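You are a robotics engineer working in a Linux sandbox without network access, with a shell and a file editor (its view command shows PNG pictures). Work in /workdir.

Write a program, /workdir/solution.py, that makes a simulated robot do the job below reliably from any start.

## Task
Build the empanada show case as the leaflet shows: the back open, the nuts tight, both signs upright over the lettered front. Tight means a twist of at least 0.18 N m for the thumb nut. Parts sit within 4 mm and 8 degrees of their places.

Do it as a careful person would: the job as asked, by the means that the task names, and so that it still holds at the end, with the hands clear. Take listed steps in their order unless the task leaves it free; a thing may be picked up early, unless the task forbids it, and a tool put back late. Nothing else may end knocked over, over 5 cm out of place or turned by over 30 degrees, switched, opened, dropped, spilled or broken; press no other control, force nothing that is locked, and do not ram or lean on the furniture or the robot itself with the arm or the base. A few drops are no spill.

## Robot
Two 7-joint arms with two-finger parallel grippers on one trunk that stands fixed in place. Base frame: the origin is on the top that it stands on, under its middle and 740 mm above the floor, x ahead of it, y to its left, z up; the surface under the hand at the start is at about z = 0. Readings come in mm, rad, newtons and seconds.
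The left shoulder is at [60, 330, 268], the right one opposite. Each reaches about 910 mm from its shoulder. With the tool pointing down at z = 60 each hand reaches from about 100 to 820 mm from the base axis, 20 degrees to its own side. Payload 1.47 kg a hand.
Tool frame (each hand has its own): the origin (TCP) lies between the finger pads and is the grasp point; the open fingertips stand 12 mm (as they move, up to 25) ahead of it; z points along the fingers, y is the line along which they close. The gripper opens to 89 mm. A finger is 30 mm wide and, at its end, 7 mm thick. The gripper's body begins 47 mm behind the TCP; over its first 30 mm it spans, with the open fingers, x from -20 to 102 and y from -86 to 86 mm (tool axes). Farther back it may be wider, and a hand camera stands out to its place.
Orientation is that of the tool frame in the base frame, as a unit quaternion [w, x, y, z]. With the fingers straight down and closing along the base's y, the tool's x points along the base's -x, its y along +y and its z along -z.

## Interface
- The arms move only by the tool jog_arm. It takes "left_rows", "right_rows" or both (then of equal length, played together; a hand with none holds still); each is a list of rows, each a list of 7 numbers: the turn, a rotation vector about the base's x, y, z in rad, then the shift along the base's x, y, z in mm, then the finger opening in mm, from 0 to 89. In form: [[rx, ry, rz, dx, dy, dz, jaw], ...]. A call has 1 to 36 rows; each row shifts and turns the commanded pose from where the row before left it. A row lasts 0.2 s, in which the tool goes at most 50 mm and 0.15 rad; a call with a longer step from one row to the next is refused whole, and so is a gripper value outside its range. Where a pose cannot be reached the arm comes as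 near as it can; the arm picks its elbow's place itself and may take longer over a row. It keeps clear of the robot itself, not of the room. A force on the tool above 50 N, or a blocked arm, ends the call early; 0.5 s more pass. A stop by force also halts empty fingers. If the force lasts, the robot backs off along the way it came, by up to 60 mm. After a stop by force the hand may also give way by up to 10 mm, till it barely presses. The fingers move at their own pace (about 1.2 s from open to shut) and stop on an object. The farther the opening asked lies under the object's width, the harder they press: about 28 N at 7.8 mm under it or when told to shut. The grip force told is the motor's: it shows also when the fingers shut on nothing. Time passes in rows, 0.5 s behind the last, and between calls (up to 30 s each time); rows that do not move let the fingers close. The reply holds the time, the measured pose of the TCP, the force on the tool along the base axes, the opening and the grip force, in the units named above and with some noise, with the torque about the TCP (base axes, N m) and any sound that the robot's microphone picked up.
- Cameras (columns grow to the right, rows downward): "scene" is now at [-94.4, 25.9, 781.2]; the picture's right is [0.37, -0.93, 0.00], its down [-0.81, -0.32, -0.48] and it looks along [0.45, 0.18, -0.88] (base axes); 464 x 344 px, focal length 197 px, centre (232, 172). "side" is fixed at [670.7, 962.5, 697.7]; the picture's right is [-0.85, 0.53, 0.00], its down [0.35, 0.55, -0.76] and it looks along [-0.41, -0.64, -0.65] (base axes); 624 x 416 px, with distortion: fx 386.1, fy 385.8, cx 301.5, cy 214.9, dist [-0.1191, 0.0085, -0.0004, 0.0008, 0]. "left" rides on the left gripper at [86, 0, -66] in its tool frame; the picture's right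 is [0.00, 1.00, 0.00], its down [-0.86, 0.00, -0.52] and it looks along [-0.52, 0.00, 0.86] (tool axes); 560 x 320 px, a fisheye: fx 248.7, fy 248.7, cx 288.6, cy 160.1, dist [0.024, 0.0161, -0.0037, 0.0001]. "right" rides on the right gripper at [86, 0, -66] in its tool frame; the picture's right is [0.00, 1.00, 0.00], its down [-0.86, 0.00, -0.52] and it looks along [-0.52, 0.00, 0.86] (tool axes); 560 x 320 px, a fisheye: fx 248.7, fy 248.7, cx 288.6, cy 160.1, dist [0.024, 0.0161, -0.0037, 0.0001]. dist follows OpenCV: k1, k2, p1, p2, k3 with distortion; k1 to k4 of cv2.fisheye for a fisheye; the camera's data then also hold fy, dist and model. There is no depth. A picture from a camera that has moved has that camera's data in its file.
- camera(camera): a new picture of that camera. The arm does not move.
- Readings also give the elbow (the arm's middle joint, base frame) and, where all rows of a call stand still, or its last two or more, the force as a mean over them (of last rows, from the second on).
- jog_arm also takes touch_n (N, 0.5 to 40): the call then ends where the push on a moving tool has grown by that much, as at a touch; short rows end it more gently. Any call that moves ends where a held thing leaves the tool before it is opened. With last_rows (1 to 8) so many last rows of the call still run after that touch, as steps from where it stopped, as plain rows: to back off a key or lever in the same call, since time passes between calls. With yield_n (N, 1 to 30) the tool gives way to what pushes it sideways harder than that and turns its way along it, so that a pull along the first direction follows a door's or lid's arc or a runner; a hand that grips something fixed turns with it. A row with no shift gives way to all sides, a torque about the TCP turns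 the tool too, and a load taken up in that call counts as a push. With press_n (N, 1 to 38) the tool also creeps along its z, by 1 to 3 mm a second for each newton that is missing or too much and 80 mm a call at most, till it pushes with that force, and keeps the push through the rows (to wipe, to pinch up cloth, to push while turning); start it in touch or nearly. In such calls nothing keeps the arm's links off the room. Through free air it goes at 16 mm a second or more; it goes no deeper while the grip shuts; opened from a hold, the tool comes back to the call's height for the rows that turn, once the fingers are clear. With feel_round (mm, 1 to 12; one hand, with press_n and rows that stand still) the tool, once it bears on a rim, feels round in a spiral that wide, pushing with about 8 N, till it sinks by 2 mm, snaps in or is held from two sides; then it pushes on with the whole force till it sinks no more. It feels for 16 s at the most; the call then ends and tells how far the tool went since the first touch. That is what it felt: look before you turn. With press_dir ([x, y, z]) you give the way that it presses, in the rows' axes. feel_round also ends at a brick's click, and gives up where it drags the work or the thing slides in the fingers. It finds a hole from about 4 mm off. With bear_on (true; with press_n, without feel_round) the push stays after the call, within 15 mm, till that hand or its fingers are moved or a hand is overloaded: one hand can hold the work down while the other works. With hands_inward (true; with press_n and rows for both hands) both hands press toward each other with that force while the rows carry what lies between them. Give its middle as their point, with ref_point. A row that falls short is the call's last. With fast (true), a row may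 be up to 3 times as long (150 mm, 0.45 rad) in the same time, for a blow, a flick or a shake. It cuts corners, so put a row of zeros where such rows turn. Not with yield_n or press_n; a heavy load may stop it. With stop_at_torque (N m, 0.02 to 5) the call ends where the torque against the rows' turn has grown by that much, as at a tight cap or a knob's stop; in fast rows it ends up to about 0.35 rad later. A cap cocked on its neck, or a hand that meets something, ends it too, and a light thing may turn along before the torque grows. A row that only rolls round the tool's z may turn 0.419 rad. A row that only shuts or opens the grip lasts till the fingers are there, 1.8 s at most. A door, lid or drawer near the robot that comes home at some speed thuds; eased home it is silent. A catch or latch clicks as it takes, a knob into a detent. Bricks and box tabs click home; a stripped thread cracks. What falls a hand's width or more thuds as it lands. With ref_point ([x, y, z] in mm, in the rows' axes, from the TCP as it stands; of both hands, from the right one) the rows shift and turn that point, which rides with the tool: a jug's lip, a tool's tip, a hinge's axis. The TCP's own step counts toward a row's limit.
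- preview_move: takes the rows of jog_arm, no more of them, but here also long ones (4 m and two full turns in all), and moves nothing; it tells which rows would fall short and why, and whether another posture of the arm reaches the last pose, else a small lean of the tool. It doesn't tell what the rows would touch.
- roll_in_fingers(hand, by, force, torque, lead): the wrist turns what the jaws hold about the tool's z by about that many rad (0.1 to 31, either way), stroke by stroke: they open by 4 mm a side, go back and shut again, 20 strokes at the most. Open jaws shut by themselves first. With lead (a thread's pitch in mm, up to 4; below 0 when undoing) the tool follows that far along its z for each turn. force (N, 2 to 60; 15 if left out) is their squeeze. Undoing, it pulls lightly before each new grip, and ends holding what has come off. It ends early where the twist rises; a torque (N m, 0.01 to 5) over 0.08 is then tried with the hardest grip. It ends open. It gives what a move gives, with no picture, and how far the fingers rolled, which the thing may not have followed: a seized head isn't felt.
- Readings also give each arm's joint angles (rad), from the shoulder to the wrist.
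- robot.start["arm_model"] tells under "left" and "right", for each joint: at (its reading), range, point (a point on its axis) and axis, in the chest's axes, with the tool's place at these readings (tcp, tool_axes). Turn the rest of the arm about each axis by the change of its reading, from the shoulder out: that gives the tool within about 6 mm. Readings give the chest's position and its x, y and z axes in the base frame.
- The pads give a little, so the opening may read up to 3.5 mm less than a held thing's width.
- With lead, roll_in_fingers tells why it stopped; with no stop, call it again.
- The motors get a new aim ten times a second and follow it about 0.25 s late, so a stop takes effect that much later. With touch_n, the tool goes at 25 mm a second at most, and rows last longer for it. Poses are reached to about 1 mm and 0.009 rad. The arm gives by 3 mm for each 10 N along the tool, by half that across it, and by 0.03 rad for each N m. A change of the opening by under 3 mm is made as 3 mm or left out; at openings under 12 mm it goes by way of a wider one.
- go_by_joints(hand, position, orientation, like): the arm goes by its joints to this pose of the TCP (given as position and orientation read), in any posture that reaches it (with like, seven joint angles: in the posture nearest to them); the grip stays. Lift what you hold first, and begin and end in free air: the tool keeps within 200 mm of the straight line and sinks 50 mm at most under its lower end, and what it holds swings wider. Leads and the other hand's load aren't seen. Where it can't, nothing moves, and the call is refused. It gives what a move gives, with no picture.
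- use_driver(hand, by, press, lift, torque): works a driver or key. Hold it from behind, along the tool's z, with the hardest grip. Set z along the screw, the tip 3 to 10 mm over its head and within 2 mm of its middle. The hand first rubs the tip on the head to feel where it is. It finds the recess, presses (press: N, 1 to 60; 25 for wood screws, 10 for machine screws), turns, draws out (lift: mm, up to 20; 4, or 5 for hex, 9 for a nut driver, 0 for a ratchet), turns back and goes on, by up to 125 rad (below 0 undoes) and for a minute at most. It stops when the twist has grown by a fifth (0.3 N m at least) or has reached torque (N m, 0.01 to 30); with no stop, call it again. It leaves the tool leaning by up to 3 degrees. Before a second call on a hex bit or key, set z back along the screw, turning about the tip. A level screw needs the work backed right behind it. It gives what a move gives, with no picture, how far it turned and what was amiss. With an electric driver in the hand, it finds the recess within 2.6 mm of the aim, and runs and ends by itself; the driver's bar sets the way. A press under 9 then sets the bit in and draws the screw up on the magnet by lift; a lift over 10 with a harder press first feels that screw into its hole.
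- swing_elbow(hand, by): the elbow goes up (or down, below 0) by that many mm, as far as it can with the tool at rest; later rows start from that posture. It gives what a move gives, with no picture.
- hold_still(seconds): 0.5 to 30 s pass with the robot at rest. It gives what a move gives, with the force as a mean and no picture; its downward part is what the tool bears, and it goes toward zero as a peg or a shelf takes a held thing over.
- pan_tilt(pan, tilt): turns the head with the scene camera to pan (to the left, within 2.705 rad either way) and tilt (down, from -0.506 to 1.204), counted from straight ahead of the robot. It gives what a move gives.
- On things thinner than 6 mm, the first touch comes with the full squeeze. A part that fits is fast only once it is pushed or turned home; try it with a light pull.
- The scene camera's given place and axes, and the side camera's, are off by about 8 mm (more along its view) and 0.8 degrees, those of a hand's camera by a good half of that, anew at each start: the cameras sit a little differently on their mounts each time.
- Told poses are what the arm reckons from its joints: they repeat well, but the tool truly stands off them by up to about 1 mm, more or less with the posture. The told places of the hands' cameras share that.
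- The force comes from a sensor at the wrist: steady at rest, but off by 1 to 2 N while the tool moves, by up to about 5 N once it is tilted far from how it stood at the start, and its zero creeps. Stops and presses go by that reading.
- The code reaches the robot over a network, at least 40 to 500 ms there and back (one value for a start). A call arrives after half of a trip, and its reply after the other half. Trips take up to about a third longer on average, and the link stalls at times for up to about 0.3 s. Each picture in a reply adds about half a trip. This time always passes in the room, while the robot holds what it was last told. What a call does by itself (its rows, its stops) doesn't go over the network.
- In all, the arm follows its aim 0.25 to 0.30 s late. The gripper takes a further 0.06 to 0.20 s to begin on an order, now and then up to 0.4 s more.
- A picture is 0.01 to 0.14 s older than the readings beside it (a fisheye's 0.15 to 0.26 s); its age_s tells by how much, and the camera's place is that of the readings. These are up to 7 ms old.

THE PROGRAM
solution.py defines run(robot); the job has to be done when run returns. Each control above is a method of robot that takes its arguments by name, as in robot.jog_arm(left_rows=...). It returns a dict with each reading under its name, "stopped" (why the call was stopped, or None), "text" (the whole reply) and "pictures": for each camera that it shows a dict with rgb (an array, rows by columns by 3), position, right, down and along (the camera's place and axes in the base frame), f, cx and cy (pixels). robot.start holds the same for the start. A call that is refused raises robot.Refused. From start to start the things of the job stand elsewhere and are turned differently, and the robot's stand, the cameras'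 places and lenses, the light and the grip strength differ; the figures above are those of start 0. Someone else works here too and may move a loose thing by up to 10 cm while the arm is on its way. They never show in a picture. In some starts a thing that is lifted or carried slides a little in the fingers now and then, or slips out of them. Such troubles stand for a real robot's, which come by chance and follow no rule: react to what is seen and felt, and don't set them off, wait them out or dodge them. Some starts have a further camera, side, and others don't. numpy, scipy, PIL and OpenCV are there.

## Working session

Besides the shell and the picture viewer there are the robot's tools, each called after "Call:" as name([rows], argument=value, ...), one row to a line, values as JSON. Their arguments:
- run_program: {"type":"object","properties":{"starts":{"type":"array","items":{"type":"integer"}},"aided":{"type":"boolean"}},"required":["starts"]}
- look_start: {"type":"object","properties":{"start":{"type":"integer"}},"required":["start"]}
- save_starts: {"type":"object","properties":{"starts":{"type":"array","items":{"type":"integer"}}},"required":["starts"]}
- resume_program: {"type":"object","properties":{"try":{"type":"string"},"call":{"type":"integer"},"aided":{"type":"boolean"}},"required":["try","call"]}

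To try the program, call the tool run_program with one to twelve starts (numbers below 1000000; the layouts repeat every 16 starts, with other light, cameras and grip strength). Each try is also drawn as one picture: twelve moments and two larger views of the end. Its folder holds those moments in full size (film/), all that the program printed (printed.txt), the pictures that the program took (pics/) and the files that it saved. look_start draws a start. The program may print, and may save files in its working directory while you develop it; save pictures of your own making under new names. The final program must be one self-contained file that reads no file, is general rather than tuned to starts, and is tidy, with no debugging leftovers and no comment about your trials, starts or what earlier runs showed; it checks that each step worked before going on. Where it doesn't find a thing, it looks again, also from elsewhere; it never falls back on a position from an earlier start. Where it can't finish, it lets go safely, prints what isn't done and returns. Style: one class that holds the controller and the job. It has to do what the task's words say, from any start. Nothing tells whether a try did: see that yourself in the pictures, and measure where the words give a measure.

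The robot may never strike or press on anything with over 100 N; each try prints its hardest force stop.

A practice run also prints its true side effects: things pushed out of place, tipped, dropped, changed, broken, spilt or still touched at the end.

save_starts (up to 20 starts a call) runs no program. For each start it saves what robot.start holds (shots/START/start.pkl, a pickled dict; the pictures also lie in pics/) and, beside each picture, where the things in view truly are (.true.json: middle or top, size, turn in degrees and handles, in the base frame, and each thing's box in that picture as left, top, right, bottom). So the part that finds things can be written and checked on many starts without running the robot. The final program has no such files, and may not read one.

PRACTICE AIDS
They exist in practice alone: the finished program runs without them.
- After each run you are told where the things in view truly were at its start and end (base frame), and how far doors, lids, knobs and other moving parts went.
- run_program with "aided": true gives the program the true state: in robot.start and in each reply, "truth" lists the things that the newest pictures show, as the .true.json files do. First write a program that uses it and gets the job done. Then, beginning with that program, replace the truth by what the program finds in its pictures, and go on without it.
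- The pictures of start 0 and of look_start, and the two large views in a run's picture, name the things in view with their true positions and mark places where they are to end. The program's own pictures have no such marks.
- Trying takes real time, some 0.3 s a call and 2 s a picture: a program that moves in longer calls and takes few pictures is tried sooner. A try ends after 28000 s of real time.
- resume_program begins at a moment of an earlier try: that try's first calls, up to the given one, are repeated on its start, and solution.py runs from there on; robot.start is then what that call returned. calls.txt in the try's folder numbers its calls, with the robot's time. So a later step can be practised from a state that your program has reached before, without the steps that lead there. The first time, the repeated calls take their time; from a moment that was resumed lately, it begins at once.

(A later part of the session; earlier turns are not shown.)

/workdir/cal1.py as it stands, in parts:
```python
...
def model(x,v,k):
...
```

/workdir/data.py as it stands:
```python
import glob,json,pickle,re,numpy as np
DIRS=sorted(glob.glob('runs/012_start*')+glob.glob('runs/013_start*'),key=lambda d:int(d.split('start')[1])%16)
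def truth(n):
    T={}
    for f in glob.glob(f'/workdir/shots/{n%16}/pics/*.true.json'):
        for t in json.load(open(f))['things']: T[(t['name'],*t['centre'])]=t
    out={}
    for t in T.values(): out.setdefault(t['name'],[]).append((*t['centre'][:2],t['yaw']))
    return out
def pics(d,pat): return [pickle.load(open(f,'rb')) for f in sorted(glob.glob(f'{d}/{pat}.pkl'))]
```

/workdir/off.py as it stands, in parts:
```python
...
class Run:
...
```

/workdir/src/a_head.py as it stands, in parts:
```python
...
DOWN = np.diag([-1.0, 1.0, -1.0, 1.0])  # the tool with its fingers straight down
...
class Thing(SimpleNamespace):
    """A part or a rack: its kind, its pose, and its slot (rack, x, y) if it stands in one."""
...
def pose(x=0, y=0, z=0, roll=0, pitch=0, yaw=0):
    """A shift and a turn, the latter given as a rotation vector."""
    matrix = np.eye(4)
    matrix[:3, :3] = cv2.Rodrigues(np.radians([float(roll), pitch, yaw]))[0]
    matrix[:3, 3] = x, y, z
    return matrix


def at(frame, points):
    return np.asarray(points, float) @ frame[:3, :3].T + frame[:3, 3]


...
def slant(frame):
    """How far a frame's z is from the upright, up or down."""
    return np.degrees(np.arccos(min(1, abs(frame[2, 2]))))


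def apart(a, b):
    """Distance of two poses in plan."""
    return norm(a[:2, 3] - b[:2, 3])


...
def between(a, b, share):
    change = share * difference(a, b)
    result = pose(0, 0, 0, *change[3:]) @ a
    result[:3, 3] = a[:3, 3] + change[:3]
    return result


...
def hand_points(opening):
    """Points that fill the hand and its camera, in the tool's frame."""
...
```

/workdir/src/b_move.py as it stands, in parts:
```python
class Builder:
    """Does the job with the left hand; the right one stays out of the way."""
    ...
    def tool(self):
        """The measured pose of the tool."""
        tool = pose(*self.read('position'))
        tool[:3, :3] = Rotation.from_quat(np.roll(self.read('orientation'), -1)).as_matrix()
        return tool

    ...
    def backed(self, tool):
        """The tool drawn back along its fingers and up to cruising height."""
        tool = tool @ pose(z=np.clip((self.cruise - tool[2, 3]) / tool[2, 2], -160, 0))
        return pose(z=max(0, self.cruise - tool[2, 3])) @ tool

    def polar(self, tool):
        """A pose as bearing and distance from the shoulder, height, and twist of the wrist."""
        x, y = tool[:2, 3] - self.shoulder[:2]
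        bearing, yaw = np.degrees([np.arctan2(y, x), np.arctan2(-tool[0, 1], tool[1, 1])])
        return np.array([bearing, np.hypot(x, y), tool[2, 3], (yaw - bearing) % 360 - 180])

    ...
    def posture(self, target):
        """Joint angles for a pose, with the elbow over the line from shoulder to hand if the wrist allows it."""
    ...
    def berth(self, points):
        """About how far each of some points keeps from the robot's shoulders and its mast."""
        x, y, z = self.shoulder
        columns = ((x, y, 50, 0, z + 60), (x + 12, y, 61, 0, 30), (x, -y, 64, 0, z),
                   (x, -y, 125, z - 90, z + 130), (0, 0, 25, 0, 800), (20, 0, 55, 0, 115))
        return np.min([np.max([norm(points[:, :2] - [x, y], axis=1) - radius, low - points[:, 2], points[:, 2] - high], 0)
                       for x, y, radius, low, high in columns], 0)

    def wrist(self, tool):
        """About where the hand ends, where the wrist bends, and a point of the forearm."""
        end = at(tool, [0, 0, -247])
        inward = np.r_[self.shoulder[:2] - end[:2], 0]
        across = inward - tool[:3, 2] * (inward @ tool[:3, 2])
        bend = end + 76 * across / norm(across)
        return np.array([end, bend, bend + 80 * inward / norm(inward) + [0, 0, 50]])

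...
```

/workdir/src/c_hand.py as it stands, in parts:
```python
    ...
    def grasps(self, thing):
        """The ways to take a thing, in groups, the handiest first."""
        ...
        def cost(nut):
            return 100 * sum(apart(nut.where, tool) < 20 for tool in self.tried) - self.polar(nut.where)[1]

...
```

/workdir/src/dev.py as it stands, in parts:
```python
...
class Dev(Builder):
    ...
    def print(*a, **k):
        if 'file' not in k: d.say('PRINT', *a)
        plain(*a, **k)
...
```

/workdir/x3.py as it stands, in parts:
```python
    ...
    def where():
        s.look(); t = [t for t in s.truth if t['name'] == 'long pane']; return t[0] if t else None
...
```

```bash
cd /workdir && ./lg runs/040_start153/log.txt | awk '$1>574 && $1<820' | grep -v " go_b " | cut -c1-230 | head -70; ./lg runs/040_start153/log.txt | grep -E "rummage|any#" | head
```

```text
 575.0 fit#111 base v49 q0.84 [398.2 226.4] d [0.2 -0. 0.1] vs truth [-0.8 -0.6 -84. ] 0.4 z0 tilt 0/0
 575.0 seek nut [260.7 142.3 285.7]
 580.0 1 [380.2 -0.1 369.9] tw46 e566 w 88.3 F [0.9 0.1 -0.4] T [-0.01,0.09,-0.02]
 617.1 stock nut [299.7 -1.3 6.5] z axis [-0. -0. 1.] 
 617.1 stock nut [298.6 -91.7 6.5] z axis [0. 0. 1.] 
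 617.1 stock nut [359.8 25.9 6.5] z axis [0. 0. 1.] 
 617.1 stock nut [154.6 314.8 6.5] z axis [0. 0. 1.] 
 617.1 TILTED thumb nut [151.0,312.0,13.0] case [-43.1 -258. 13. ] 90 [-3.0,29.0]
 617.1 stock roof[442. 542.] nut[300. -1.] nut[299. -92.] nut[360. 26.] nut[155. 315.] long pane short pane short pane post post post post yellow sign black sign
 617.1 take nut [154.6 314.8 0. ] slant 0 
 632.1 chose [164.5 314.8 31.2] slant 30 twist 8 room 28 berth 7 strain 2
 634.1 fit#130 nut v58 q0.52 [152.3 313.3] d [-2.3 -1.4] vs truth [1.3 1.3 -6.5] 0.0 z-3 tilt 90/0
 636.4 3 [220.4 313.6 227. ] tw6 e537 w 45.9 F [0.9 -0.3 -0.2] T [0.01,0.15,0.05]
 638.0 3 [197.2 313.3 140.2] tw7 e539 w 45.9 F [1. -0.4 0.3] T [0.02,0.13,0.05]
 639.4 2 [178.5 312.6 66.1] tw8 e554 w 45.9 F [0.5 -0.2 0.1] T [-0.01,0.08,0.05]
 640.6 1 [174. 311.9 52.1] tw9 e557 w 45.9 F [0.7 0. 0. ] T [-0.05,0.11,0.07]
 642.1 fit#131 nut v59 q0.30 [148.8 312.4] d [-3.6 -0.9] vs truth [-2.2 0.4 -6.5] 0.0 z-3 tilt 90/0
 642.1 fit#132 nut v59 q0.26 [148.7 311.6] d [-3.6 -1.7] vs truth [-2.3 -0.4 -6.5] 0.0 z-3 tilt 90/180
 642.1 PRINT nut: the nut is not where it was
 644.0 1 [173.9 312. 52.2] tw9 e557 w 45.9 F [0.9 -0.1 -0.2] T [-0.03,0.16,0.06]
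 646.5 7 [254.1 312.7 314.8] tw5 e549 w 45.9 F [0.8 0.1 -0.1] T [-0.04,0.15,0.05]
 646.5 survey nut v60
 680.8 fit#133 base v66 q0.85 [398.2 226.4] d [0.1 0. 0. ] vs truth [-0.8 -0.6 -84. ] 0.4 z0 tilt 0/0
 680.8 TILTED thumb nut [151.0,312.0,13.0] case [-43.2 -258. 13. ] 90 [-3.0,29.0]
 680.8 stock roof[442. 542.] nut[300. -1.] nut[299. -92.] nut[360. 26.] nut[154. 315.] long pane short pane short pane post post post post yellow sign black sign
 680.8 take nut [154.4 315.1 0. ] slant 0 
 697.3 chose [163.9 312.5 31.2] slant 30 twist -5 room 28 berth 10 strain 1
 699.3 fit#148 nut v67 q0.68 [155.6 314.4] d [1.3 -0.7] vs truth [4.6 2.4 -6.5] 0.0 z-3 tilt 90/0
 701.6 3 [219.8 297.3 227.1] tw-3 e538 w 45.9 F [0.8 -0.5 -0.2] T [0.03,0.16,0.05]
 703.1 3 [199.2 303.1 139.7] tw-4 e541 w 45.9 F [0.7 -0.3 0.1] T [0.01,0.12,0.06]
 704.6 2 [180.4 307.8 65.4] tw-4 e555 w 45.9 F [0.4 0.1 -0.1] T [-0.04,0.09,0.08]
 705.8 1 [177.6 309.1 51.9] tw-5 e559 w 45.9 F [0.5 -0.4 -0.1] T [0.02,0.09,0.05]
 707.2 fit#149 nut v68 q0.36 [148. 315.6] d [-7.6 1.2] vs truth [-3. 3.6 -6.5] 0.0 z-3 tilt 90/0
 707.2 fit#150 nut v68 q0.31 [149.6 310.6] d [-6. -3.8] vs truth [-1.4 -1.4 -6.5] 0.0 z-3 tilt 90/180
 709.1 1 [170. 309.8 52.2] tw-4 e556 w 45.9 F [0.8 -0.3 -0.2] T [0.01,0.15,0.06]
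 711.1 5 t5 [157.7 313. 32. ] tw-5 e559 w 45.9 F [0.6 -0.5 -0.2] T [0.04,0.14,0.05]
 712.9 1 [157.7 312.9 32. ] tw-5 e559 w 16.7 F [0.6 -0.5 0. ] T [0.03,0.12,0.05]
 712.9 PRINT nut: the fingers missed the nut
 714.8 1 [157.7 312.9 32. ] tw-5 e559 w 45.9 F [0.7 -0.3 -0.2] T [0.0,0.13,0.06]
 716.0 8 [159.8 312.6 39.1] tw-5 e557 [0.208,-0.417,0.007,3.072,-0.023,1.009,-0.028] w 45.9 F [0.8 -0.4 -0.1] T [0.02,0.15,0.05] left hand out of reach,approached as far as the arm can: row 1 (row 1: the arm would meet the robot's
 717.1 8 [159.9 312.6 39.1] tw-5 e557 [0.208,-0.415,0.007,3.07,-0.023,1.009,-0.028] w 45.9 F [0.8 -0.1 -0.1] T [-0.02,0.14,0.08] left hand out of reach,approached as far as the arm can: row 1 (row 1: the arm would meet the robot's
 718.4 8 [159.9 312.5 39.1] tw-5 e557 [0.208,-0.415,0.007,3.07,-0.023,1.009,-0.028] w 45.9 F [0.6 -0.1 0. ] T [-0.03,0.11,0.07] left hand out of reach,approached as far as the arm can: row 1 (row 1: the arm would meet the robot's 
 721.0 8 [253.8 269.8 315.2] tw2 e551 w 45.9 F [0.5 -0.4 -0.2] T [0.01,0.11,0.05]
 721.0 survey nut v69
 756.1 fit#151 base v75 q0.83 [398.2 226.5] d [-0.2 -0.1 -0. ] vs truth [-0.8 -0.5 -84. ] 0.4 z0 tilt 0/0
 756.1 TILTED thumb nut [151.0,314.0,13.0] case [-44.9 -258.3 13. ] 90 [-3.0,29.0]
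 756.1 stock roof[442. 542.] nut[300. -1.] nut[298. -92.] nut[360. 26.] nut[153. 319.] long pane short pane short pane post post post post yellow sign black sign
 756.1 take nut [152.8 319.2 0. ] slant 0 
 773.2 chose [162.7 319.2 31.2] slant 30 twist 6 room 28 berth 6 strain 4
 775.3 fit#169 nut v76 q0.67 [152.5 319.9] d [-0.3 0.8] vs truth [1.5 5.9 -6.5] 0.0 z-3 tilt 90/0
 777.6 3 [220.6 318.9 227.2] tw4 e537 w 45.9 F [0.4 -0.3 0.3] T [0.0,0.07,0.05]
 779.3 3 [197.2 319.7 139.8] tw4 e539 w 45.9 F [0.4 -0.2 -0.2] T [-0.01,0.1,0.05]
 780.9 2 [178.3 319.7 65.4] tw5 e554 w 45.9 F [0.5 -0.5 0.1] T [0.03,0.08,0.03]
 782.0 1 [175. 320.4 51.9] tw5 e558 w 45.9 F [0.1 -0.1 0. ] T [-0.02,0.04,0.06]
 783.6 fit#170 nut v77 q0.38 [145.4 316.7] d [-7.2 -3.2] vs truth [-5.6 2.7 -6.5] 0.0 z-3 tilt 90/0
 783.6 fit#171 nut v77 q0.30 [151.1 321.9] d [-1.4 2. ] vs truth [0.1 7.9 -6.5] 0.0 z-3 tilt 90/180
 786.3 1 [168. 317.4 51.9] tw7 e537 w 45.9 F [0.5 -0.2 0.1] T [0.0,0.09,0.05]
 787.4 5 t5 [168.1 317.4 51.9] tw7 e537 [-0.545,-0.555,0.744,3.021,0.41,1.145,-0.269] w 45.9 F [0.4 0.1 0.1] T [-0.04,0.09,0.07] left hand out of reach,approached as far as the arm can: row 1 (row 1: the arm would meet the robot's
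 788.6 5 t5 [168.2 317.4 51.9] tw7 e537 [-0.545,-0.557,0.744,3.021,0.41,1.145,-0.269] w 45.9 F [0.6 0. 0.2] T [-0.03,0.1,0.07] left hand out of reach,approached as far as the arm can: row 1 (row 1: the arm would meet the robot's b
 790.0 5 t5 [168.2 317.4 51.9] tw7 e537 [-0.545,-0.557,0.744,3.021,0.41,1.145,-0.269] w 45.9 F [0.7 -0.3 -0.1] T [0.01,0.14,0.04] left hand out of reach,approached as far as the arm can: row 1 (row 1: the arm would meet the robot'
 790.0 PRINT nut: the arm could not reach
 791.2 1 [168.2 317.4 51.9] tw7 e537 w 45.9 F [0.4 -0.4 0.1] T [0.02,0.08,0.03]
 793.7 7 [247.5 316.2 315.4] tw4 e530 w 45.9 F [0.5 -0.1 0.4] T [-0.03,0.06,0.05]
 793.7 take nut [145.4 316.7 0. ] slant 0 
 809.3 prev 24 [226.5 236.1 315.2] tw164 e559 w 45.9 F [0.4 -0.2 -0.2] T [0.01,0.12,0.11] left hand would fall short: row 7,8 (row 7: the arm would meet the robot's body; short by 36.0 mm and 0.0 rad; another posture of the arm re
 817.5 prev 24 [244.8 373.3 315.1] tw-163 e559 w 45.9 F [0.4 -0.3 0.1] T [0.01,0.04,0.0] left hand would fall short: row 7,8 (row 7: the arm would meet the robot's body; short by 38.0 mm and 0.0 rad; another posture of the arm rea
 817.5 prev 34 [244.8 373.3 315.1] tw-163 e559 w 45.9 F [0.4 -0.3 0.1] T [0.01,0.04,0.0] left hand would fall short: row 8,18,19,20,21,22,23,24,25,26 (row 8: the arm would meet the robot's body; short by 9.0 mm and 0.471 rad; anot
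 817.5 prev 34 [244.8 373.3 315.1] tw-163 e559 w 45.9 F [0.4 -0.3 0.1] T [0.01,0.04,0.0] left hand would fall short: row 16,17,18 (row 16: the arm would meet the robot's body; short by 8.0 mm and 0.0 rad; another posture of the ar
 817.5 prev 34 [244.8 373.3 315.1] tw-163 e559 w 45.9 F [0.4 -0.3 0.1] T [0.01,0.04,0.0] left hand would fall short: row 11,16,17,18,19,20,21,22,23,24,25,26,27,28 (row 11: the arm would meet the robot's body; short by 25.0 mm and 
 817.5 prev 34 [244.8 373.3 315.1] tw-163 e559 w 45.9 F [0.4 -0.3 0.1] T [0.01,0.04,0.0] left hand would fall short: row 6,7,8,9,10,11,12,13,14,15,16,17,18,19,20,21,22,23,24,25,26,27,28,29,30,31,32,33,34 (row 6: joint 2 at its end
1202.4 rummage#0 post v100+8 7s [302.6 -147.3 85.4] [301.9 -149.2 68. ]
1202.4 any#222 q0.93 [300. -151.1 59.6] vs truth [0. -0.1 -0.4] 0.1 z0 tilt 0/0
1202.4 any#223 q0.93 [300. -151.1 59.6] vs truth [-0. -0.1 -0.4] 0.2 z0 tilt 0/0
```

```bash
cd /workdir && ./lg runs/040_start151/log.txt | sed -n '355,440p' | cut -c1-290
```

```text
 651.6 9 t3 [436.5 329.9 260.7] case[-102. 62.5] tw-80 e558 w 24.1 F [0. -0.5 -0.6] T [0.08,0.0,0.01]
 656.9 23 t7 [436.2 330.3 145.9] case[-102.4 62.2] tw-80 e564 w 24.1 F [0. 2.3 -0.2] T [0.06,-0.02,0.0]
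 659.6 10 t6 [435.9 330.2 131.7] case[-102.4 61.9] tw-80 e565 w 24.1 F [-0.4 0.2 1.1] T [0.1,0.04,0.0] stop 10: TOUCH
 660.9 1 [435.9 330.2 131.6] case[-102.4 61.9] tw-80 e565 w 41.6 F [0. -0.7 0.6] T [0.11,0.01,0.0]
 662.3 3 [435.8 329.6 161.5] case[-101.8 61.7] tw-80 e563 w 41.6 F [-0.1 -0.8 0.5] T [0.12,0.0,0.0]
 663.8 4 [435.4 329.5 314.5] case[-101.8 61.3] tw-80 e558 w 41.6 F [-0.6 -0.6 0.4] T [0.11,-0.07,0.0]
 664.9 fit#173 base v73 q0.93 [391.9 218.9] d [-0.1 -0.1 0.1] vs truth [-0.1 -1.1 -84. ] -0.3 z0 tilt 0/0
 664.9 fit#174 post v73 q0.89 [435.3 329.7] d [0.2 -0.6 -0.8] vs truth [0.3 -0.3 0. ] -1.1 z27 tilt 0/0
 664.9 ===== post [-102. -62.]
 664.9 take post [117.6 -199.6 8. ] slant 0 ('post rack',-90,0)
 668.4 go_b [125.1 -50.4 315.5] tw-13 e494 w 41.6 F [0. -0.5 0.4] T [0.1,0.01,0.0]
 668.4 chose [118.7 -179.6 108.6] slant 54 twist -10 room 57 berth 11 strain 0
 669.7 fit#175 post v74 q0.82 [117.8 -198.8] d [0.2 0.8 -1.3] vs truth [-0.2 1.2 0. ] -1.4 z8 tilt 0/0
 671.3 2 [125.5 -78.7 257.5] tw-13 e531 w 41.6 F [0.1 -0.6 0.7] T [0.15,0.02,-0.01]
 672.4 2 [123.9 -106.6 199. ] tw-12 e526 w 41.6 F [0.2 -0.4 0.5] T [0.12,0.02,-0.02]
 673.5 2 [122.8 -130.9 150.5] tw-12 e501 w 41.6 F [0.1 -0.7 0.5] T [0.13,0.01,-0.01]
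 674.4 1 [122.9 -130.6 146.5] tw-12 e497 [3.058,-0.668,-1.604,2.827,0.372,-0.696,-0.948] w 41.6 F [0.3 -0.3 0.6] T [0.12,0.04,-0.03] left hand out of reach,approached as far as the arm can: row 1 (row 1: joint 1 at its end (1 is at the shoulder); short by 7.0 mm and 0.0 rad)
 675.3 1 [123.1 -130.5 146.6] tw-12 e501 [3.061,-0.644,-1.613,2.831,0.349,-0.695,-0.915] w 41.6 F [0. -0.5 0.4] T [0.1,0.01,0.0] left hand out of reach,approached as far as the arm can: row 1 (row 1: joint 1 at its end (1 is at the shoulder); short by 7.0 mm and 0.0 rad)
 676.2 1 [123.3 -131.6 146.8] tw-12 e501 [3.065,-0.646,-1.616,2.827,0.349,-0.693,-0.916] w 41.6 F [-0.1 -0.4 0.3] T [0.08,0.0,0.01] left hand out of reach,approached as far as the arm can: row 1 (row 1: joint 1 at its end (1 is at the shoulder); short by 7.0 mm and 0.0 rad)
 676.2 PRINT post: the arm could not reach
 677.1 1 [123.2 -131.6 146.9] tw-12 e501 w 41.6 F [-0.3 -0.4 0.4] T [0.09,-0.02,0.03]
 679.0 6 [133.9 -2.2 313.6] tw-17 e435 w 41.6 F [0.1 -0.6 0.8] T [0.14,0.01,-0.02]
 679.0 take post [117.8 -198.8 8. ] slant 0 ('post rack',-90,0)
 681.4 go_b [129.3 -50.6 314.9] tw-15 e496 w 41.6 F [-0.1 -0.5 0.4] T [0.09,0.0,0.01]
 681.4 chose [119.3 -178.8 108.6] slant 54 twist -11 room 57 berth 13 strain 0
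 682.8 fit#176 post v75 q0.87 [117.8 -198.5] d [0. 0.3 -0.8] vs truth [-0.2 1.5 0. ] -2.1 z8 tilt 0/0
 684.3 2 [127.7 -78.3 257.2] tw-14 e530 w 41.6 F [0.1 -0.5 0.6] T [0.12,0.0,-0.01]
 685.7 2 [125.1 -106.3 199.2] tw-13 e517 w 41.6 F [0. -0.3 0.3] T [0.09,0.0,0.0]
 686.8 2 [124.4 -131. 150. ] tw-13 e487 w 41.6 F [-0.1 -0.4 0.5] T [0.1,0.0,0.01]
 688.2 swin {'by': 200} [124. -130.5 150. ] tw-13 e532 [3.051,-0.421,-1.735,2.848,-0.04,-0.637,-0.508] w 41.6 F [-0.2 -0.5 0.3] T [0.09,-0.01,0.01] left hand out of reach,approached as far as the arm can: row 1
 689.1 1 [123.9 -132.1 146.4] tw-13 e516 [3.06,-0.543,-1.682,2.838,0.154,-0.654,-0.726] w 41.6 F [-0.1 -0.6 0.6] T [0.14,-0.01,0.01] left hand out of reach,approached as far as the arm can: row 1 (row 1: joint 1 at its end (1 is at the shoulder); short by 6.0 mm and 0.0 rad)
 690.0 1 [123.9 -132.2 145.2] tw-13 e496 [3.056,-0.668,-1.62,2.824,0.342,-0.682,-0.942] w 41.6 F [-0.1 -0.8 0.4] T [0.12,0.0,-0.01] left hand out of reach,approached as far as the arm can: row 1 (row 1: joint 1 at its end (1 is at the shoulder); short by 4.0 mm and 0.0 rad)
 691.0 1 [124.1 -132.4 145.2] tw-13 e497 [3.058,-0.665,-1.621,2.822,0.344,-0.682,-0.939] w 41.6 F [-0.1 -0.8 0.4] T [0.12,-0.01,0.0] left hand out of reach,approached as far as the arm can: row 1 (row 1: joint 1 at its end (1 is at the shoulder); short by 4.0 mm and 0.0 rad)
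 691.0 PRINT post: the arm could not reach
 691.9 1 [124.1 -132.3 145.2] tw-13 e497 w 41.6 F [0.1 -0.5 0.6] T [0.12,0.0,-0.01]
 693.8 6 [136.8 -3.8 314.4] tw-18 e439 w 41.6 F [0.5 -0.5 0.6] T [0.12,0.05,-0.04]
 693.8 take post [117.8 -198.5 8. ] slant 0 ('post rack',-90,0)
 700.2 go_b [128.6 -73.5 315.1] tw165 e525 w 41.6 F [0.2 -0.3 0.3] T [0.07,0.02,-0.02]
 700.2 chose [119.5 -179.7 114.5] slant 42 twist 168 room 55 berth 36 strain 68
 701.6 fit#177 post v76 q0.87 [117.6 -198.6] d [-0.2 -0. 0.6] vs truth [-0.4 1.4 0. ] -1.5 z8 tilt 0/0
 703.0 2 [127.1 -96.7 261.6] tw166 e547 w 41.6 F [0.4 -0.4 0.8] T [0.14,0.03,-0.05]
 704.3 2 [124.9 -119.9 209. ] tw167 e562 w 41.6 F [0.3 -0.6 0.5] T [0.12,0.03,-0.03]
 705.4 2 [122.5 -140.1 163.4] tw168 e553 w 41.6 F [0.2 -0.4 0.4] T [0.09,0.02,-0.02]
 706.4 1 [121.6 -143.7 155.8] tw168 e548 w 41.6 F [-0.2 -0.5 0.5] T [0.11,-0.02,0.02]
 707.5 fit#178 post v77 q0.73 [118.2 -197.9] d [0.5 0.6 1.4] vs truth [0.2 2.1 0. ] -0.1 z8 tilt 0/0
 708.8 1 [120.9 -142.4 155.7] tw170 e550 w 41.6 F [0.3 -0.4 0.3] T [0.09,0.04,-0.03]
 710.3 11 t5 [119.9 -153.7 143.9] tw170 e550 [3.079,-0.276,-1.566,2.683,0.457,-0.307,2.438] w 41.6 F [0. -0.3 0.5] T [0.1,0.01,0.0] left hand out of reach,approached as far as the arm can: row 4 (row 4: joint 1 at its end (1 is at the shoulder); short by 4.0 mm and 0.0 rad)
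 711.2 8 t5 [120.3 -153.8 143.1] tw170 e553 [3.07,-0.223,-1.632,2.702,0.154,-0.298,2.707] w 41.6 F [0.3 -0.4 0.5] T [0.1,0.03,-0.03] left hand out of reach,approached as far as the arm can: row 1 (row 1: joint 1 at its end (1 is at the shoulder); short by 4.0 mm and 0.0 rad)
 712.1 8 t5 [120.5 -153.9 143.1] tw170 e553 [3.068,-0.229,-1.632,2.702,0.154,-0.298,2.705] w 41.6 F [0.1 -0.5 0.6] T [0.12,0.01,-0.01] left hand out of reach,approached as far as the arm can: row 1 (row 1: joint 1 at its end (1 is at the shoulder); short by 5.0 mm and 0.0 rad)
 712.1 PRINT post: the arm could not reach
 713.0 1 [120.5 -153.9 143.1] tw170 e553 w 41.6 F [0. -0.6 0.5] T [0.12,0.0,0.01]
 715.0 6 [126.1 -47.3 314.8] tw167 e502 w 41.6 F [0. -0.7 0.7] T [0.14,0.01,-0.02]
 715.0 take post [118.2 -197.9 8. ] slant 0 ('post rack',-90,0)
 715.0 REFUSED go_by_joints it found no way there; nothing moved [267.43363450811376,-206.06049159173352,315.0]
 718.5 7 [165. -104.6 315. ] tw133 e527 w 41.6 F [0.1 -0.5 0.2] T [0.08,0.0,-0.04]
 720.7 7 [212.5 -157.6 314.7] tw99 e509 w 41.6 F [-0.3 -0.6 0.2] T [0.06,-0.03,-0.04]
 722.1 7 [228.4 -172.7 314.5] tw89 e438 [3.065,-0.941,-1.621,1.599,-0.054,1.365,1.667] w 41.6 F [0.9 -0.4 0.4] T [0.08,0.02,-0.09] left hand out of reach,approached as far as the arm can: row 3 (row 3: joint 1 at its end (1 is at the shoulder); short by 7.0 mm and 0.052 rad)
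 725.8 go_b [125.9 -48.6 315. ] tw-13 e492 w 41.6 F [0. -0.7 0.5] T [0.13,0.0,-0.01]
 725.8 chose [119.3 -177.9 108.6] slant 54 twist -10 room 57 berth 13 strain 0
 727.1 fit#179 post v78 q0.91 [117.7 -199.3] d [-0.5 -1.4 -1.6] vs truth [-0.3 0.7 0. ] -1.7 z8 tilt 0/0
 728.7 2 [125.6 -77.9 257.2] tw-13 e530 w 41.6 F [0.1 -0.4 0.6] T [0.11,0.0,0.0]
 729.9 2 [123.4 -106.4 199.5] tw-12 e526 w 41.6 F [0. -0.6 0.6] T [0.13,0.0,0.0]
 731.0 2 [123.7 -131.2 150.4] tw-12 e499 w 41.6 F [0.3 -0.5 0.5] T [0.11,0.02,-0.03]
 732.3 swin {'by': 200} [122.5 -131.3 150.1] tw-12 e528 [3.058,-0.457,-1.695,2.847,0.073,-0.649,-0.595] w 41.6 F [0.1 -0.5 0.6] T [0.12,0.01,-0.02] left hand out of reach,approached as far as the arm can: row 1
 733.2 1 [123. -132.1 147.6] tw-12 e512 [3.061,-0.572,-1.648,2.836,0.239,-0.672,-0.791] w 41.6 F [0.2 -0.5 0.5] T [0.11,0.01,-0.02] left hand out of reach,approached as far as the arm can: row 1 (row 1: joint 1 at its end (1 is at the shoulder); short by 7.0 mm and 0.0 rad)
 734.1 1 [123.1 -131.6 146.8] tw-12 e503 [3.065,-0.634,-1.623,2.829,0.328,-0.689,-0.892] w 41.6 F [0. -0.5 0.5] T [0.12,-0.01,0.01] left hand out of reach,approached as far as the arm can: row 1 (row 1: joint 1 at its end (1 is at the shoulder); short by 6.0 mm and 0.0 rad)
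 735.0 1 [123.2 -131.8 145.6] tw-13 e501 [3.061,-0.639,-1.63,2.829,0.316,-0.682,-0.899] w 41.6 F [0.1 -0.4 0.6] T [0.12,0.0,0.0] left hand out of reach,approached as far as the arm can: row 1 (row 1: joint 1 at its end (1 is at the shoulder); short by 6.0 mm and 0.0 rad)
 735.0 PRINT post: the arm could not reach
 735.9 1 [123.4 -131.8 145.6] tw-13 e501 w 41.6 F [0.2 -0.3 0.5] T [0.09,0.01,-0.01]
 737.8 6 [134.8 -2.2 314.1] tw-18 e435 w 41.6 F [-0.4 -0.5 0.5] T [0.1,-0.03,0.03]
 737.8 take post [117.7 -199.3 8. ] slant 0 ('post rack',-90,0)
 737.8 REFUSED go_by_joints it found no way there; nothing moved [266.7058345785548,-211.52688887217641,315.0]
 742.1 9 [172. -75.5 315. ] tw10 e550 w 41.6 F [0.1 -0.1 0.3] T [0.04,0.02,0.0]
 744.6 9 [216. -145. 314.8] tw37 e528 w 41.6 F [0.1 -0.2 0.6] T [0.01,-0.02,0.0]
 746.7 9 [249.5 -190. 313.9] tw56 e375 [0.888,1.044,0.483,0.339,0.236,2.243,1.101] w 41.6 F [-0.2 -0.5 0.4] T [0.04,-0.05,-0.04] left hand out of reach,approached as far as the arm can: row 6 (row 6: the arm is stretched; short by 4.0 mm and 0.035 rad)
 750.0 go_b [125.7 -104. 315.1] tw167 e551 w 41.6 F [-0.1 -0.4 0.6] T [0.11,0.0,0.01]
 750.0 chose [119.1 -182.9 120.2] slant 30 twist 169 room 66 berth 18 strain 69
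 751.3 fit#180 post v79 q0.84 [117.6 -199.6] d [-0.1 -0.3 0.4] vs truth [-0.4 0.4 0. ] -1.3 z8 tilt 0/0
 752.7 2 [123.6 -120.7 266.8] tw167 e559 w 41.6 F [-0.2 -0.3 0.7] T [0.1,-0.03,0.02]
 753.9 2 [121.7 -138.6 216.9] tw168 e565 w 41.6 F [0. -0.5 0.4] T [0.1,0.01,0.0]
 755.0 2 [121.3 -153.5 175.6] tw168 e565 w 41.6 F [-0.1 -0.2 0.8] T [0.11,-0.02,0.01]
 755.9 1 [120.6 -156. 168.6] tw169 e564 w 41.6 F [-0.1 -0.2 0.4] T [0.06,-0.01,0.01]
 757.1 fit#181 post v80 q0.87 [117.5 -200.4] d [-0.1 -0.8 0.1] vs truth [-0.5 -0.4 0. ] -1.2 z8 tilt 0/0
 758.4 1 [120.8 -156.8 168.5] tw169 e564 w 41.6 F [0. -0.3 0.6] T [0.09,0.0,0.0]
 761.5 12 t5 [118. -184.4 120. ] tw169 e552 w 41.6 F [-0.4 -0.2 0.5] T [0.08,-0.05,0.03]
 763.0 1 [118.1 -184.2 120. ] tw169 e552 w 24.1 F [-0.1 -0.5 0.7] T [0.1,-0.02,0.02]
```

```bash
cd /workdir && for d in runs/0[234]*; do [ -f $d/log.txt ] && ./lg $d/log.txt | grep -A14 -E "take post \[ ?[0-9.]+ +-(19|2[0-9])[0-9.]+ +8" | grep -E "take post|chose|PRINT|out of reach|fall short" | awk -v d=$d '/take post/{if(n++)print ""; printf "%s %s %s ", substr(d,6), $4,$5; c=0; next} /chose/{if(!c++) printf "%s ", substr($0,index($0,"slant")); next} {printf "!"} END{if(n)print ""}'; done | awk '$2 ~ /^\[([6-9][0-9]|1[0-6][0-9])\./' | cut -c1-150 | tail -50
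```

```text
030_start64 [163.7 -213.7 slant 30 twist 88 room 66 berth 22 strain 0 
030_start65 [89.4 -28.2 slant 30 twist -97 room 11 berth 6 strain 0 
030_start69 [168.6 -205.3 slant 54 twist -28 room 57 berth 25 strain 0 !
030_start71 [129.9 -19.6 slant 0 twist -15 room 32 berth 16 strain 0 
030_start71 [119.2 -199.8 slant 54 twist -11 room 57 berth 4 strain 0 
030_start74 [68.4 -231.8 slant 54 twist 145 room 17 berth 13 strain 5 
030_start75 [108.5 -224.3 slant 42 twist 139 room 47 berth 18 strain 0 
033_start80 [163.8 -213.4 !!!!slant 30 twist 88 room 66 berth 22 strain 0 
033_start90 [67.8 -234.2 !!!!slant 54 twist 146 room 17 berth 11 strain 6 
033_start91 [107.7 -223.7 !!!!slant 42 twist 139 room 47 berth 18 strain 0 
035_start112 [163.9 -214.9 slant 30 twist 87 room 66 berth 21 strain 0 
035_start113 [90.4 -27.9 slant 30 twist -97 room 11 berth 7 strain 0 
035_start119 [129.1 -20.9 slant 0 twist -14 room 32 berth 16 strain 0 
035_start119 [118.9 -201.1 slant 54 twist -10 room 57 berth 2 strain 0 
035_start122 [68. -234. slant 54 twist 145 room 17 berth 11 strain 5 
035_start123 [107.9 -224. slant 54 twist 139 room 17 berth 34 strain 0 
038_start127 [131.5 -205.2 slant 30 twist 147 room 66 berth 24 strain 7 
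038_start128 [161.1 -215.2 slant 42 twist 88 room 53 berth 29 strain 0 
038_start129 [89. -28.1 slant 30 twist -97 room 11 berth 6 strain 0 
038_start133 [169.7 -205.1 slant 54 twist -28 room 57 berth 26 strain 0 
040_start151 [128.5 -19.8 slant 0 twist -14 room 32 berth 16 strain 0 
040_start151 [117.6 -199.6 slant 54 twist -10 room 57 berth 11 strain 0 !!!!
040_start151 [117.8 -198.8 slant 54 twist -11 room 57 berth 13 strain 0 !!!!!
040_start151 [117.8 -198.5 slant 42 twist 168 room 55 berth 36 strain 68 !!!!
040_start151 [118.2 -197.9 !slant 54 twist -10 room 57 berth 13 strain 0 !!!!
040_start151 [117.7 -199.3 !slant 30 twist 169 room 66 berth 18 strain 69 
040_start154 [67. -234.4 slant 54 twist 146 room 26 berth 11 strain 6 
040_start155 [109. -223.9 slant 54 twist 139 room 26 berth 34 strain 0 
040_start159 [130.9 -205.1 slant 30 twist 147 room 66 berth 24 strain 7 
```

```bash
cd /workdir && grep -E "^ *(66[3-9]|67[0-4]|700|70[3-6]|750|75[2-5])\." runs/040_start151/log.txt | grep -E "jog_|go_b" | cut -c1-75; echo; grep -A8 -E "take post \[ ?118.9" runs/035_start119/log.txt | grep -E "jog_|go_b|swin" | cut -c1-75;  grep -A22 -E "take post \[ ?118.9" runs/035_start119/log.txt | tail -12| grep -E "jog_|go_b|swin" | cut -c1-75; cat > t16.py <<'E'
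from off import *
r=Run('040_start151'); s=r.s
for i in (73,74,76,79): print(i, r.views[i]['tool'][:3,3], s.posture(r.views[i]['tool']))
print(np.array(s.model['range']))
E
python3 t16.py
```

```text
 663.8    jog_ 4  [435.4 329.5 314.5] case[-101.8   61.3] tw-80 e558 j3 -0.
 668.4    go_b   [125.1 -50.4 315.5]  tw-13 e494 j3 0.01 w 41.6 F [ 0.  -0.
 671.3    jog_ 2  [125.5 -78.7 257.5]  tw-13 e531 j3 -0.34 w 41.6 F [ 0.1 -
 672.4    jog_ 2  [ 123.9 -106.6  199. ]  tw-12 e526 j3 -1.05 w 41.6 F [ 0.
 673.5    jog_ 2  [ 122.8 -130.9  150.5]  tw-12 e501 j3 -1.58 w 41.6 F [ 0.
 674.4    jog_ 1  [ 122.9 -130.6  146.5]  tw-12 e497 j3 -1.60 [3.058, -0.66
 700.2    go_b   [128.6 -73.5 315.1]  tw165 e525 j3 -0.01 w 41.6 F [ 0.2 -0
 703.0    jog_ 2  [127.1 -96.7 261.6]  tw166 e547 j3 -0.05 w 41.6 F [ 0.4 -
 704.3    jog_ 2  [ 124.9 -119.9  209. ]  tw167 e562 j3 -0.28 w 41.6 F [ 0.
 705.4    jog_ 2  [ 122.5 -140.1  163.4]  tw168 e553 j3 -1.19 w 41.6 F [ 0.
 706.4    jog_ 1  [ 121.6 -143.7  155.8]  tw168 e548 j3 -1.32 w 41.6 F [-0.
 750.0    go_b   [ 125.7 -104.   315.1]  tw167 e551 j3 0.06 w 41.6 F [-0.1 
 752.7    jog_ 2  [ 123.6 -120.7  266.8]  tw167 e559 j3 0.08 w 41.6 F [-0.2
 753.9    jog_ 2  [ 121.7 -138.6  216.9]  tw168 e565 j3 0.10 w 41.6 F [ 0. 
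 755.0    jog_ 2  [ 121.3 -153.5  175.6]  tw168 e565 j3 0.10 w 41.6 F [-0.1
 755.9    jog_ 1  [ 120.6 -156.   168.6]  tw169 e564 j3 0.10 w 41.6 F [-0.1

 836.3    go_b   [126.4 -52.3 314.6]  tw-13 j3 0.00 w 41.6 F [0.1 1.6 0. ] 
 841.0    jog_ 5  [ 122.2 -136.8  140.9]  tw-11 j3 -0.70 w 41.6 F [0.2 1.2 
 843.4    jog_ 1  [ 120.9 -135.6  140.7]  tw-11 j3 -0.69 w 41.6 F [0.3 1.4 
 849.5    jog_ 5  [ 117.8 -179.5  134.6]  tw-10 j3 -0.61 w 24.0 F [ 0.5  1.
 851.4    jog_ 6  [125.4 -50.3 315.1]  tw-13 j3 -0.67 w 24.0 F [ 0.1  1.3 -
 864.0    jog_ 6  [ 210.4 -101.2  315.6]  tw-19 j3 -0.93 w 24.0 F [ 0.4  1.
 866.1    jog_ 5  [ 209.6 -100.8  146.4]  tw-19 j3 -1.93 w 24.0 F [ 0.3  1.
 869.5    jog_ 17 {'touch_n': 2} [ 209.3 -100.8  101.5]  tw-19 j3 -2.04 w 2
 871.0    jog_ 1  [ 209.3 -100.8  101.5]  tw-19 j3 -2.04 w 41.6 F [0.3 1.4 
 872.1    jog_ 2  [208.9 -76.2 119.6]  tw-20 j3 -1.89 w 41.6 F [0.  1.6 0. 
 874.0    jog_ 6  [209.1  53.8 314.6]  tw-28 j3 -0.73 w 41.6 F [ 0.5  1.5 -
 878.3    go_b   [ 209.8 -121.6  315.3]  tw-18 j3 0.01 w 41.6 F [ 0.2  1.4 
73 [435.8 329.4 314.3] [ 0.   -0.35 -0.    2.14  0.    1.35 -1.4 ]
74 [125.4 -50.5 315.5] [ 1.42 -0.89  0.    2.89  0.69  0.26 -0.8 ]
76 [128.7 -73.5 315.2] [ 1.35 -0.71  0.    2.69  0.44  0.49  2.51]
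79 [ 125.4 -104.   315. ] [ 1.37 -0.5  -0.    2.45  0.22  0.69  2.73]
[[-3.05  3.05]
 [-2.02  2.06]
 [-3.05  3.05]
 [-0.05  3.16]
 [-3.05  3.05]
 [-1.66  3.11]
 [-3.05  3.05]]
```

```bash
cd /workdir && cat > t16.py <<'E'
from off import *
r=Run('040_start151'); s=r.s
P=np.array(s.model['point']); print(P,[norm(P[i]-P[j]) for i,j in ((1,3),(3,5),(5,6))], s.model['tcp'])
def fold(s,tool,a=300,b=410):
    bend=s.wrist(tool)[1]-s.shoulder; d=norm(bend); flat=norm(bend[:2])
    pitch=np.arctan2(bend[2],flat)-np.arccos(np.clip((d*d+b*b-a*a)/(2*d*b),-1,1))
    f=np.r_[np.cos(pitch)*bend[:2]/flat,np.sin(pitch)]
    return np.degrees(np.arccos(f@tool[:3,2]))
a,b=norm(P[1]-P[3]),norm(P[3]-P[5])
for i in (20,30,40,73,74,76,77,79,80):
    t=r.views[i]['tool']; print(i, t[:3,3], s.posture(t), fold(s,t,a,b))
t=r.views[74]['tool']
for z in (0,50,100,150,200,250):
    u=between(t,pose(118.7-t[0,3],-179.6-t[1,3],108.6-t[2,3])@t,z/250); print(s.posture(u),fold(s,u,a,b))
E
python3 t16.py
```

```text
[[ 60.  330.    0. ]
 [ 60.  330.    0. ]
 [-30.3 255.8 268.7]
 [  8.7 284.  289.6]
 [289.4 489.5 337.7]
 [289.4 489.5 337.7]
 [350.5 534.7 240.7]] [np.float64(297.6841446903076), np.float64(351.1927533420927), np.float64(123.22844639124526)] [350.5, 534.6, 90.9]
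20 [325.4  -6.5 315.3] [ 0.9  -0.17  0.    1.98 -0.    1.34  0.65] 89.34842534018964
30 [ 424.1 -137.7  315.2] [ 0.91  0.43 -0.    1.22  0.    1.49 -0.47] 98.22248227968876
40 [191.2 329.1  43.4] [ 1.59  0.15 -0.95  2.78 -0.27  1.16  2.9 ] 79.32712091489462
73 [435.8 329.4 314.3] [ 0.   -0.35 -0.    2.14  0.    1.35 -1.4 ] 90.09755137832792
74 [125.4 -50.5 315.5] [ 1.42 -0.89  0.    2.89  0.69  0.26 -0.8 ] 26.859557683003604
76 [128.7 -73.5 315.2] [ 1.35 -0.71  0.    2.69  0.44  0.49  2.51] 40.21281424915812
77 [ 121.6 -143.5  155.8] [ 2.78 -0.3  -1.27  2.71  0.54 -0.24  2.34] 10.538320081258085
79 [ 125.4 -104.   315. ] [ 1.37 -0.5  -0.    2.45  0.22  0.69  2.73] 52.23301063029023
80 [ 120.7 -155.7  168.5] [ 1.47 -0.08 -0.    2.53  0.47  0.2   2.53] 23.27598224344851
[ 1.42 -0.89  0.    2.89  0.69  0.26 -0.8 ] 26.859557683003604
[ 1.55 -0.65  0.    2.83  1.18  0.06 -1.23] 15.06034627838485
[ 2.07 -0.52 -0.64  2.92  0.29 -0.29 -0.59] 11.316246798889546
[ 1.15 -0.07 -0.    2.8  -0.72 -0.6   0.32] 18.987863479971885
[ 1.24  0.16 -0.    2.74 -0.48 -0.72  0.14] 27.244724424477102
[ 1.29  0.37  0.    2.64 -0.37 -0.81  0.06] 33.330133906382365
```

```bash
cd /workdir && cat > t17.py <<'E'
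from off import *
def fold(s,tool,a=298,b=351):
    bend=s.wrist(tool)[1]-s.shoulder; d=norm(bend); flat=norm(bend[:2])
    pitch=np.arctan2(bend[2],flat)-np.arccos(np.clip((d*d+b*b-a*a)/(2*d*b),-1,1))
    return np.degrees(pitch-np.arctan2(tool[2,2],tool[:2,2]@bend[:2]/flat))
old=Builder.strain
new=lambda s,t: old(s,t)+max(0,25-fold(s,t))
D={}
for d in sorted(glob.glob('runs/035_*')+glob.glob('runs/040_start15[5679]')+glob.glob('runs/038_start126')): D[int(d.split('start')[1])%16]=d
for n,d in sorted(D.items()):
    r=Run(d.split('/')[1]); s=r.s
    T={(t['name'],tuple(t['centre'])):t for v in r.views[:7] for t in v['truth']}.values()
    posts=[Thing('post',pose(*t['centre'][:2],8,yaw=t['yaw']),('post rack',0,0)) for t in T if t['name']=='slotted post']
    b=[t for t in T if t['name']=='show case base'][0]; s.case=pose(*b['centre'][:2],yaw=b['yaw'])
    s.loose=posts+[Thing('black sign',pose(*t['centre'][:2],8,yaw=t['yaw']),1) for t in T if 'sign' in t['name']]
    s.aim=pose(400,300,315)@DOWN
    for p in sorted(posts,key=lambda p:apart(p.where,s.case)):
        out=[]
        for f in (old,new):
            Builder.strain=f
            R=sorted(((s.cost(t,42,p)+55*k,i,t) for k,g in enumerate(s.grasps(p)) for i,t in enumerate(g)),key=lambda x:x[:2])
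            out.append(['c%.0f s%.0f tw%.0f f%.0f b%.0f'%(c,slant(t),s.polar(t)[3],fold(s,t),min(s.berth(at(u,hand_points(42))).min() for u in (t,s.backed(t)))) for c,_,t in R[:3]])
        if 's0 ' not in out[0][0] or 's0 ' not in out[1][0]: print(n,p.where[:2,3],'\n   ',*out[0],sep=' | '); print('   ',*out[1],sep=' | ')
        s.loose=[t for t in s.loose if t is not p]
E
python3 t17.py
```

```text
0 | [ 152. -156.] | 
    | c75 s30 tw0 f11 b22 | c77 s42 tw0 f-13 b31 | c82 s30 tw-92 f67 b29
    | c82 s30 tw-92 f67 b29 | c84 s30 tw88 f67 b37 | c86 s42 tw-92 f73 b42
0 | [ 164. -215.] | 
    | c76 s30 tw89 f71 b22 | c78 s42 tw88 f77 b31 | c80 s54 tw88 f86 b39
    | c76 s30 tw89 f71 b22 | c78 s42 tw88 f77 b31 | c80 s54 tw88 f86 b39
1 | [89. 31.] | 
    | c96 s30 tw-99 f69 b6 | c97 s42 tw-99 f76 b6 | c98 s30 tw81 f69 b6
    | c96 s30 tw-99 f69 b6 | c97 s42 tw-99 f76 b6 | c98 s30 tw81 f69 b6
1 | [ 89. -29.] | 
    | c96 s30 tw-97 f67 b6 | c97 s42 tw-98 f74 b6 | c98 s30 tw83 f67 b6
    | c96 s30 tw-97 f67 b6 | c97 s42 tw-98 f74 b6 | c98 s30 tw83 f67 b6
2 | [ 181. -189.] | 
    | c75 s30 tw72 f82 b28 | c77 s42 tw-17 f-6 b29 | c77 s30 tw-108 f82 b19
    | c75 s30 tw72 f82 b28 | c77 s30 tw-108 f82 b19 | c96 s30 tw-17 f16 b11
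5 | [ 171. -206.] | 
    | c79 s54 tw-29 f-19 b33 | c87 s30 tw151 f21 b38 | c89 s42 tw151 f2 b45
    | c91 s30 tw151 f21 b38 | c113 s42 tw151 f2 b45 | c113 s42 tw-29 f2 b10
6 | [ 109. -161.] | 
    | c78 s42 tw-9 f-12 b21 | c83 s54 tw-101 f92 b18 | c85 s54 tw79 f92 b18
    | c83 s54 tw-101 f92 b18 | c85 s54 tw79 f92 b18 | c89 s42 tw-101 f82 b10
7 | [ 118. -200.] | 
    | c91 s54 tw-10 f-33 b11 | c148 s54 tw79 f96 b7 | c149 s42 tw170 f-9 b34
    | c148 s54 tw79 f96 b7 | c149 s54 tw-10 f-33 b11 | c164 s30 tw170 f14 b17
9 | [ 212. -231.] | 
    | c75 s30 tw85 f76 b52 | c79 s54 tw-3 f-29 b28 | c80 s42 tw-3 f-6 b20
    | c75 s30 tw85 f76 b52 | c95 s30 tw-3 f16 b12 | c102 s42 tw-95 f83 b25
10 | [ 100. -183.] | 
    | c77 s30 tw141 f25 b28 | c79 s42 tw141 f9 b40 | c80 s54 tw-39 f-9 b22
    | c77 s30 tw141 f25 b28 | c95 s42 tw141 f9 b40 | c99 s54 tw-126 f16 b9
10 | [  68. -233.] | 
    | c97 s54 tw145 f-11 b12 | c276 s42 tw145 f8 b-8 | c280 s54 tw-122 f24 b-10
    | c133 s54 tw145 f-11 b12 | c280 s54 tw-122 f24 b-10 | c293 s42 tw145 f8 b-8
11 | [ 142. -175.] | 
    | c76 s30 tw134 f30 b53 | c77 s42 tw-46 f16 b22 | c78 s42 tw134 f16 b56
    | c76 s30 tw134 f30 b53 | c86 s42 tw-46 f16 b22 | c87 s42 tw134 f16 b56
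11 | [ 108. -224.] | 
    | c80 s54 tw139 f-4 b34 | c84 s42 tw139 f13 b17 | c252 s30 tw139 f29 b-5
    | c95 s42 tw139 f13 b17 | c109 s54 tw139 f-4 b34 | c252 s30 tw139 f29 b-5
12 | [ 197. -223.] | 
    | c79 s54 tw-21 f-24 b36 | c82 s42 tw-21 f-2 b18 | c95 s30 tw160 f19 b28
    | c101 s30 tw160 f19 b28 | c108 s42 tw-21 f-2 b18 | c114 s30 tw-20 f19 b3
15 | [ 131. -206.] | 
    | c82 s30 tw146 f23 b23 | c84 s42 tw146 f5 b40 | c86 s54 tw-34 f-14 b16
    | c84 s30 tw146 f23 b23 | c104 s42 tw146 f5 b40 | c125 s54 tw-34 f-14 b16
```

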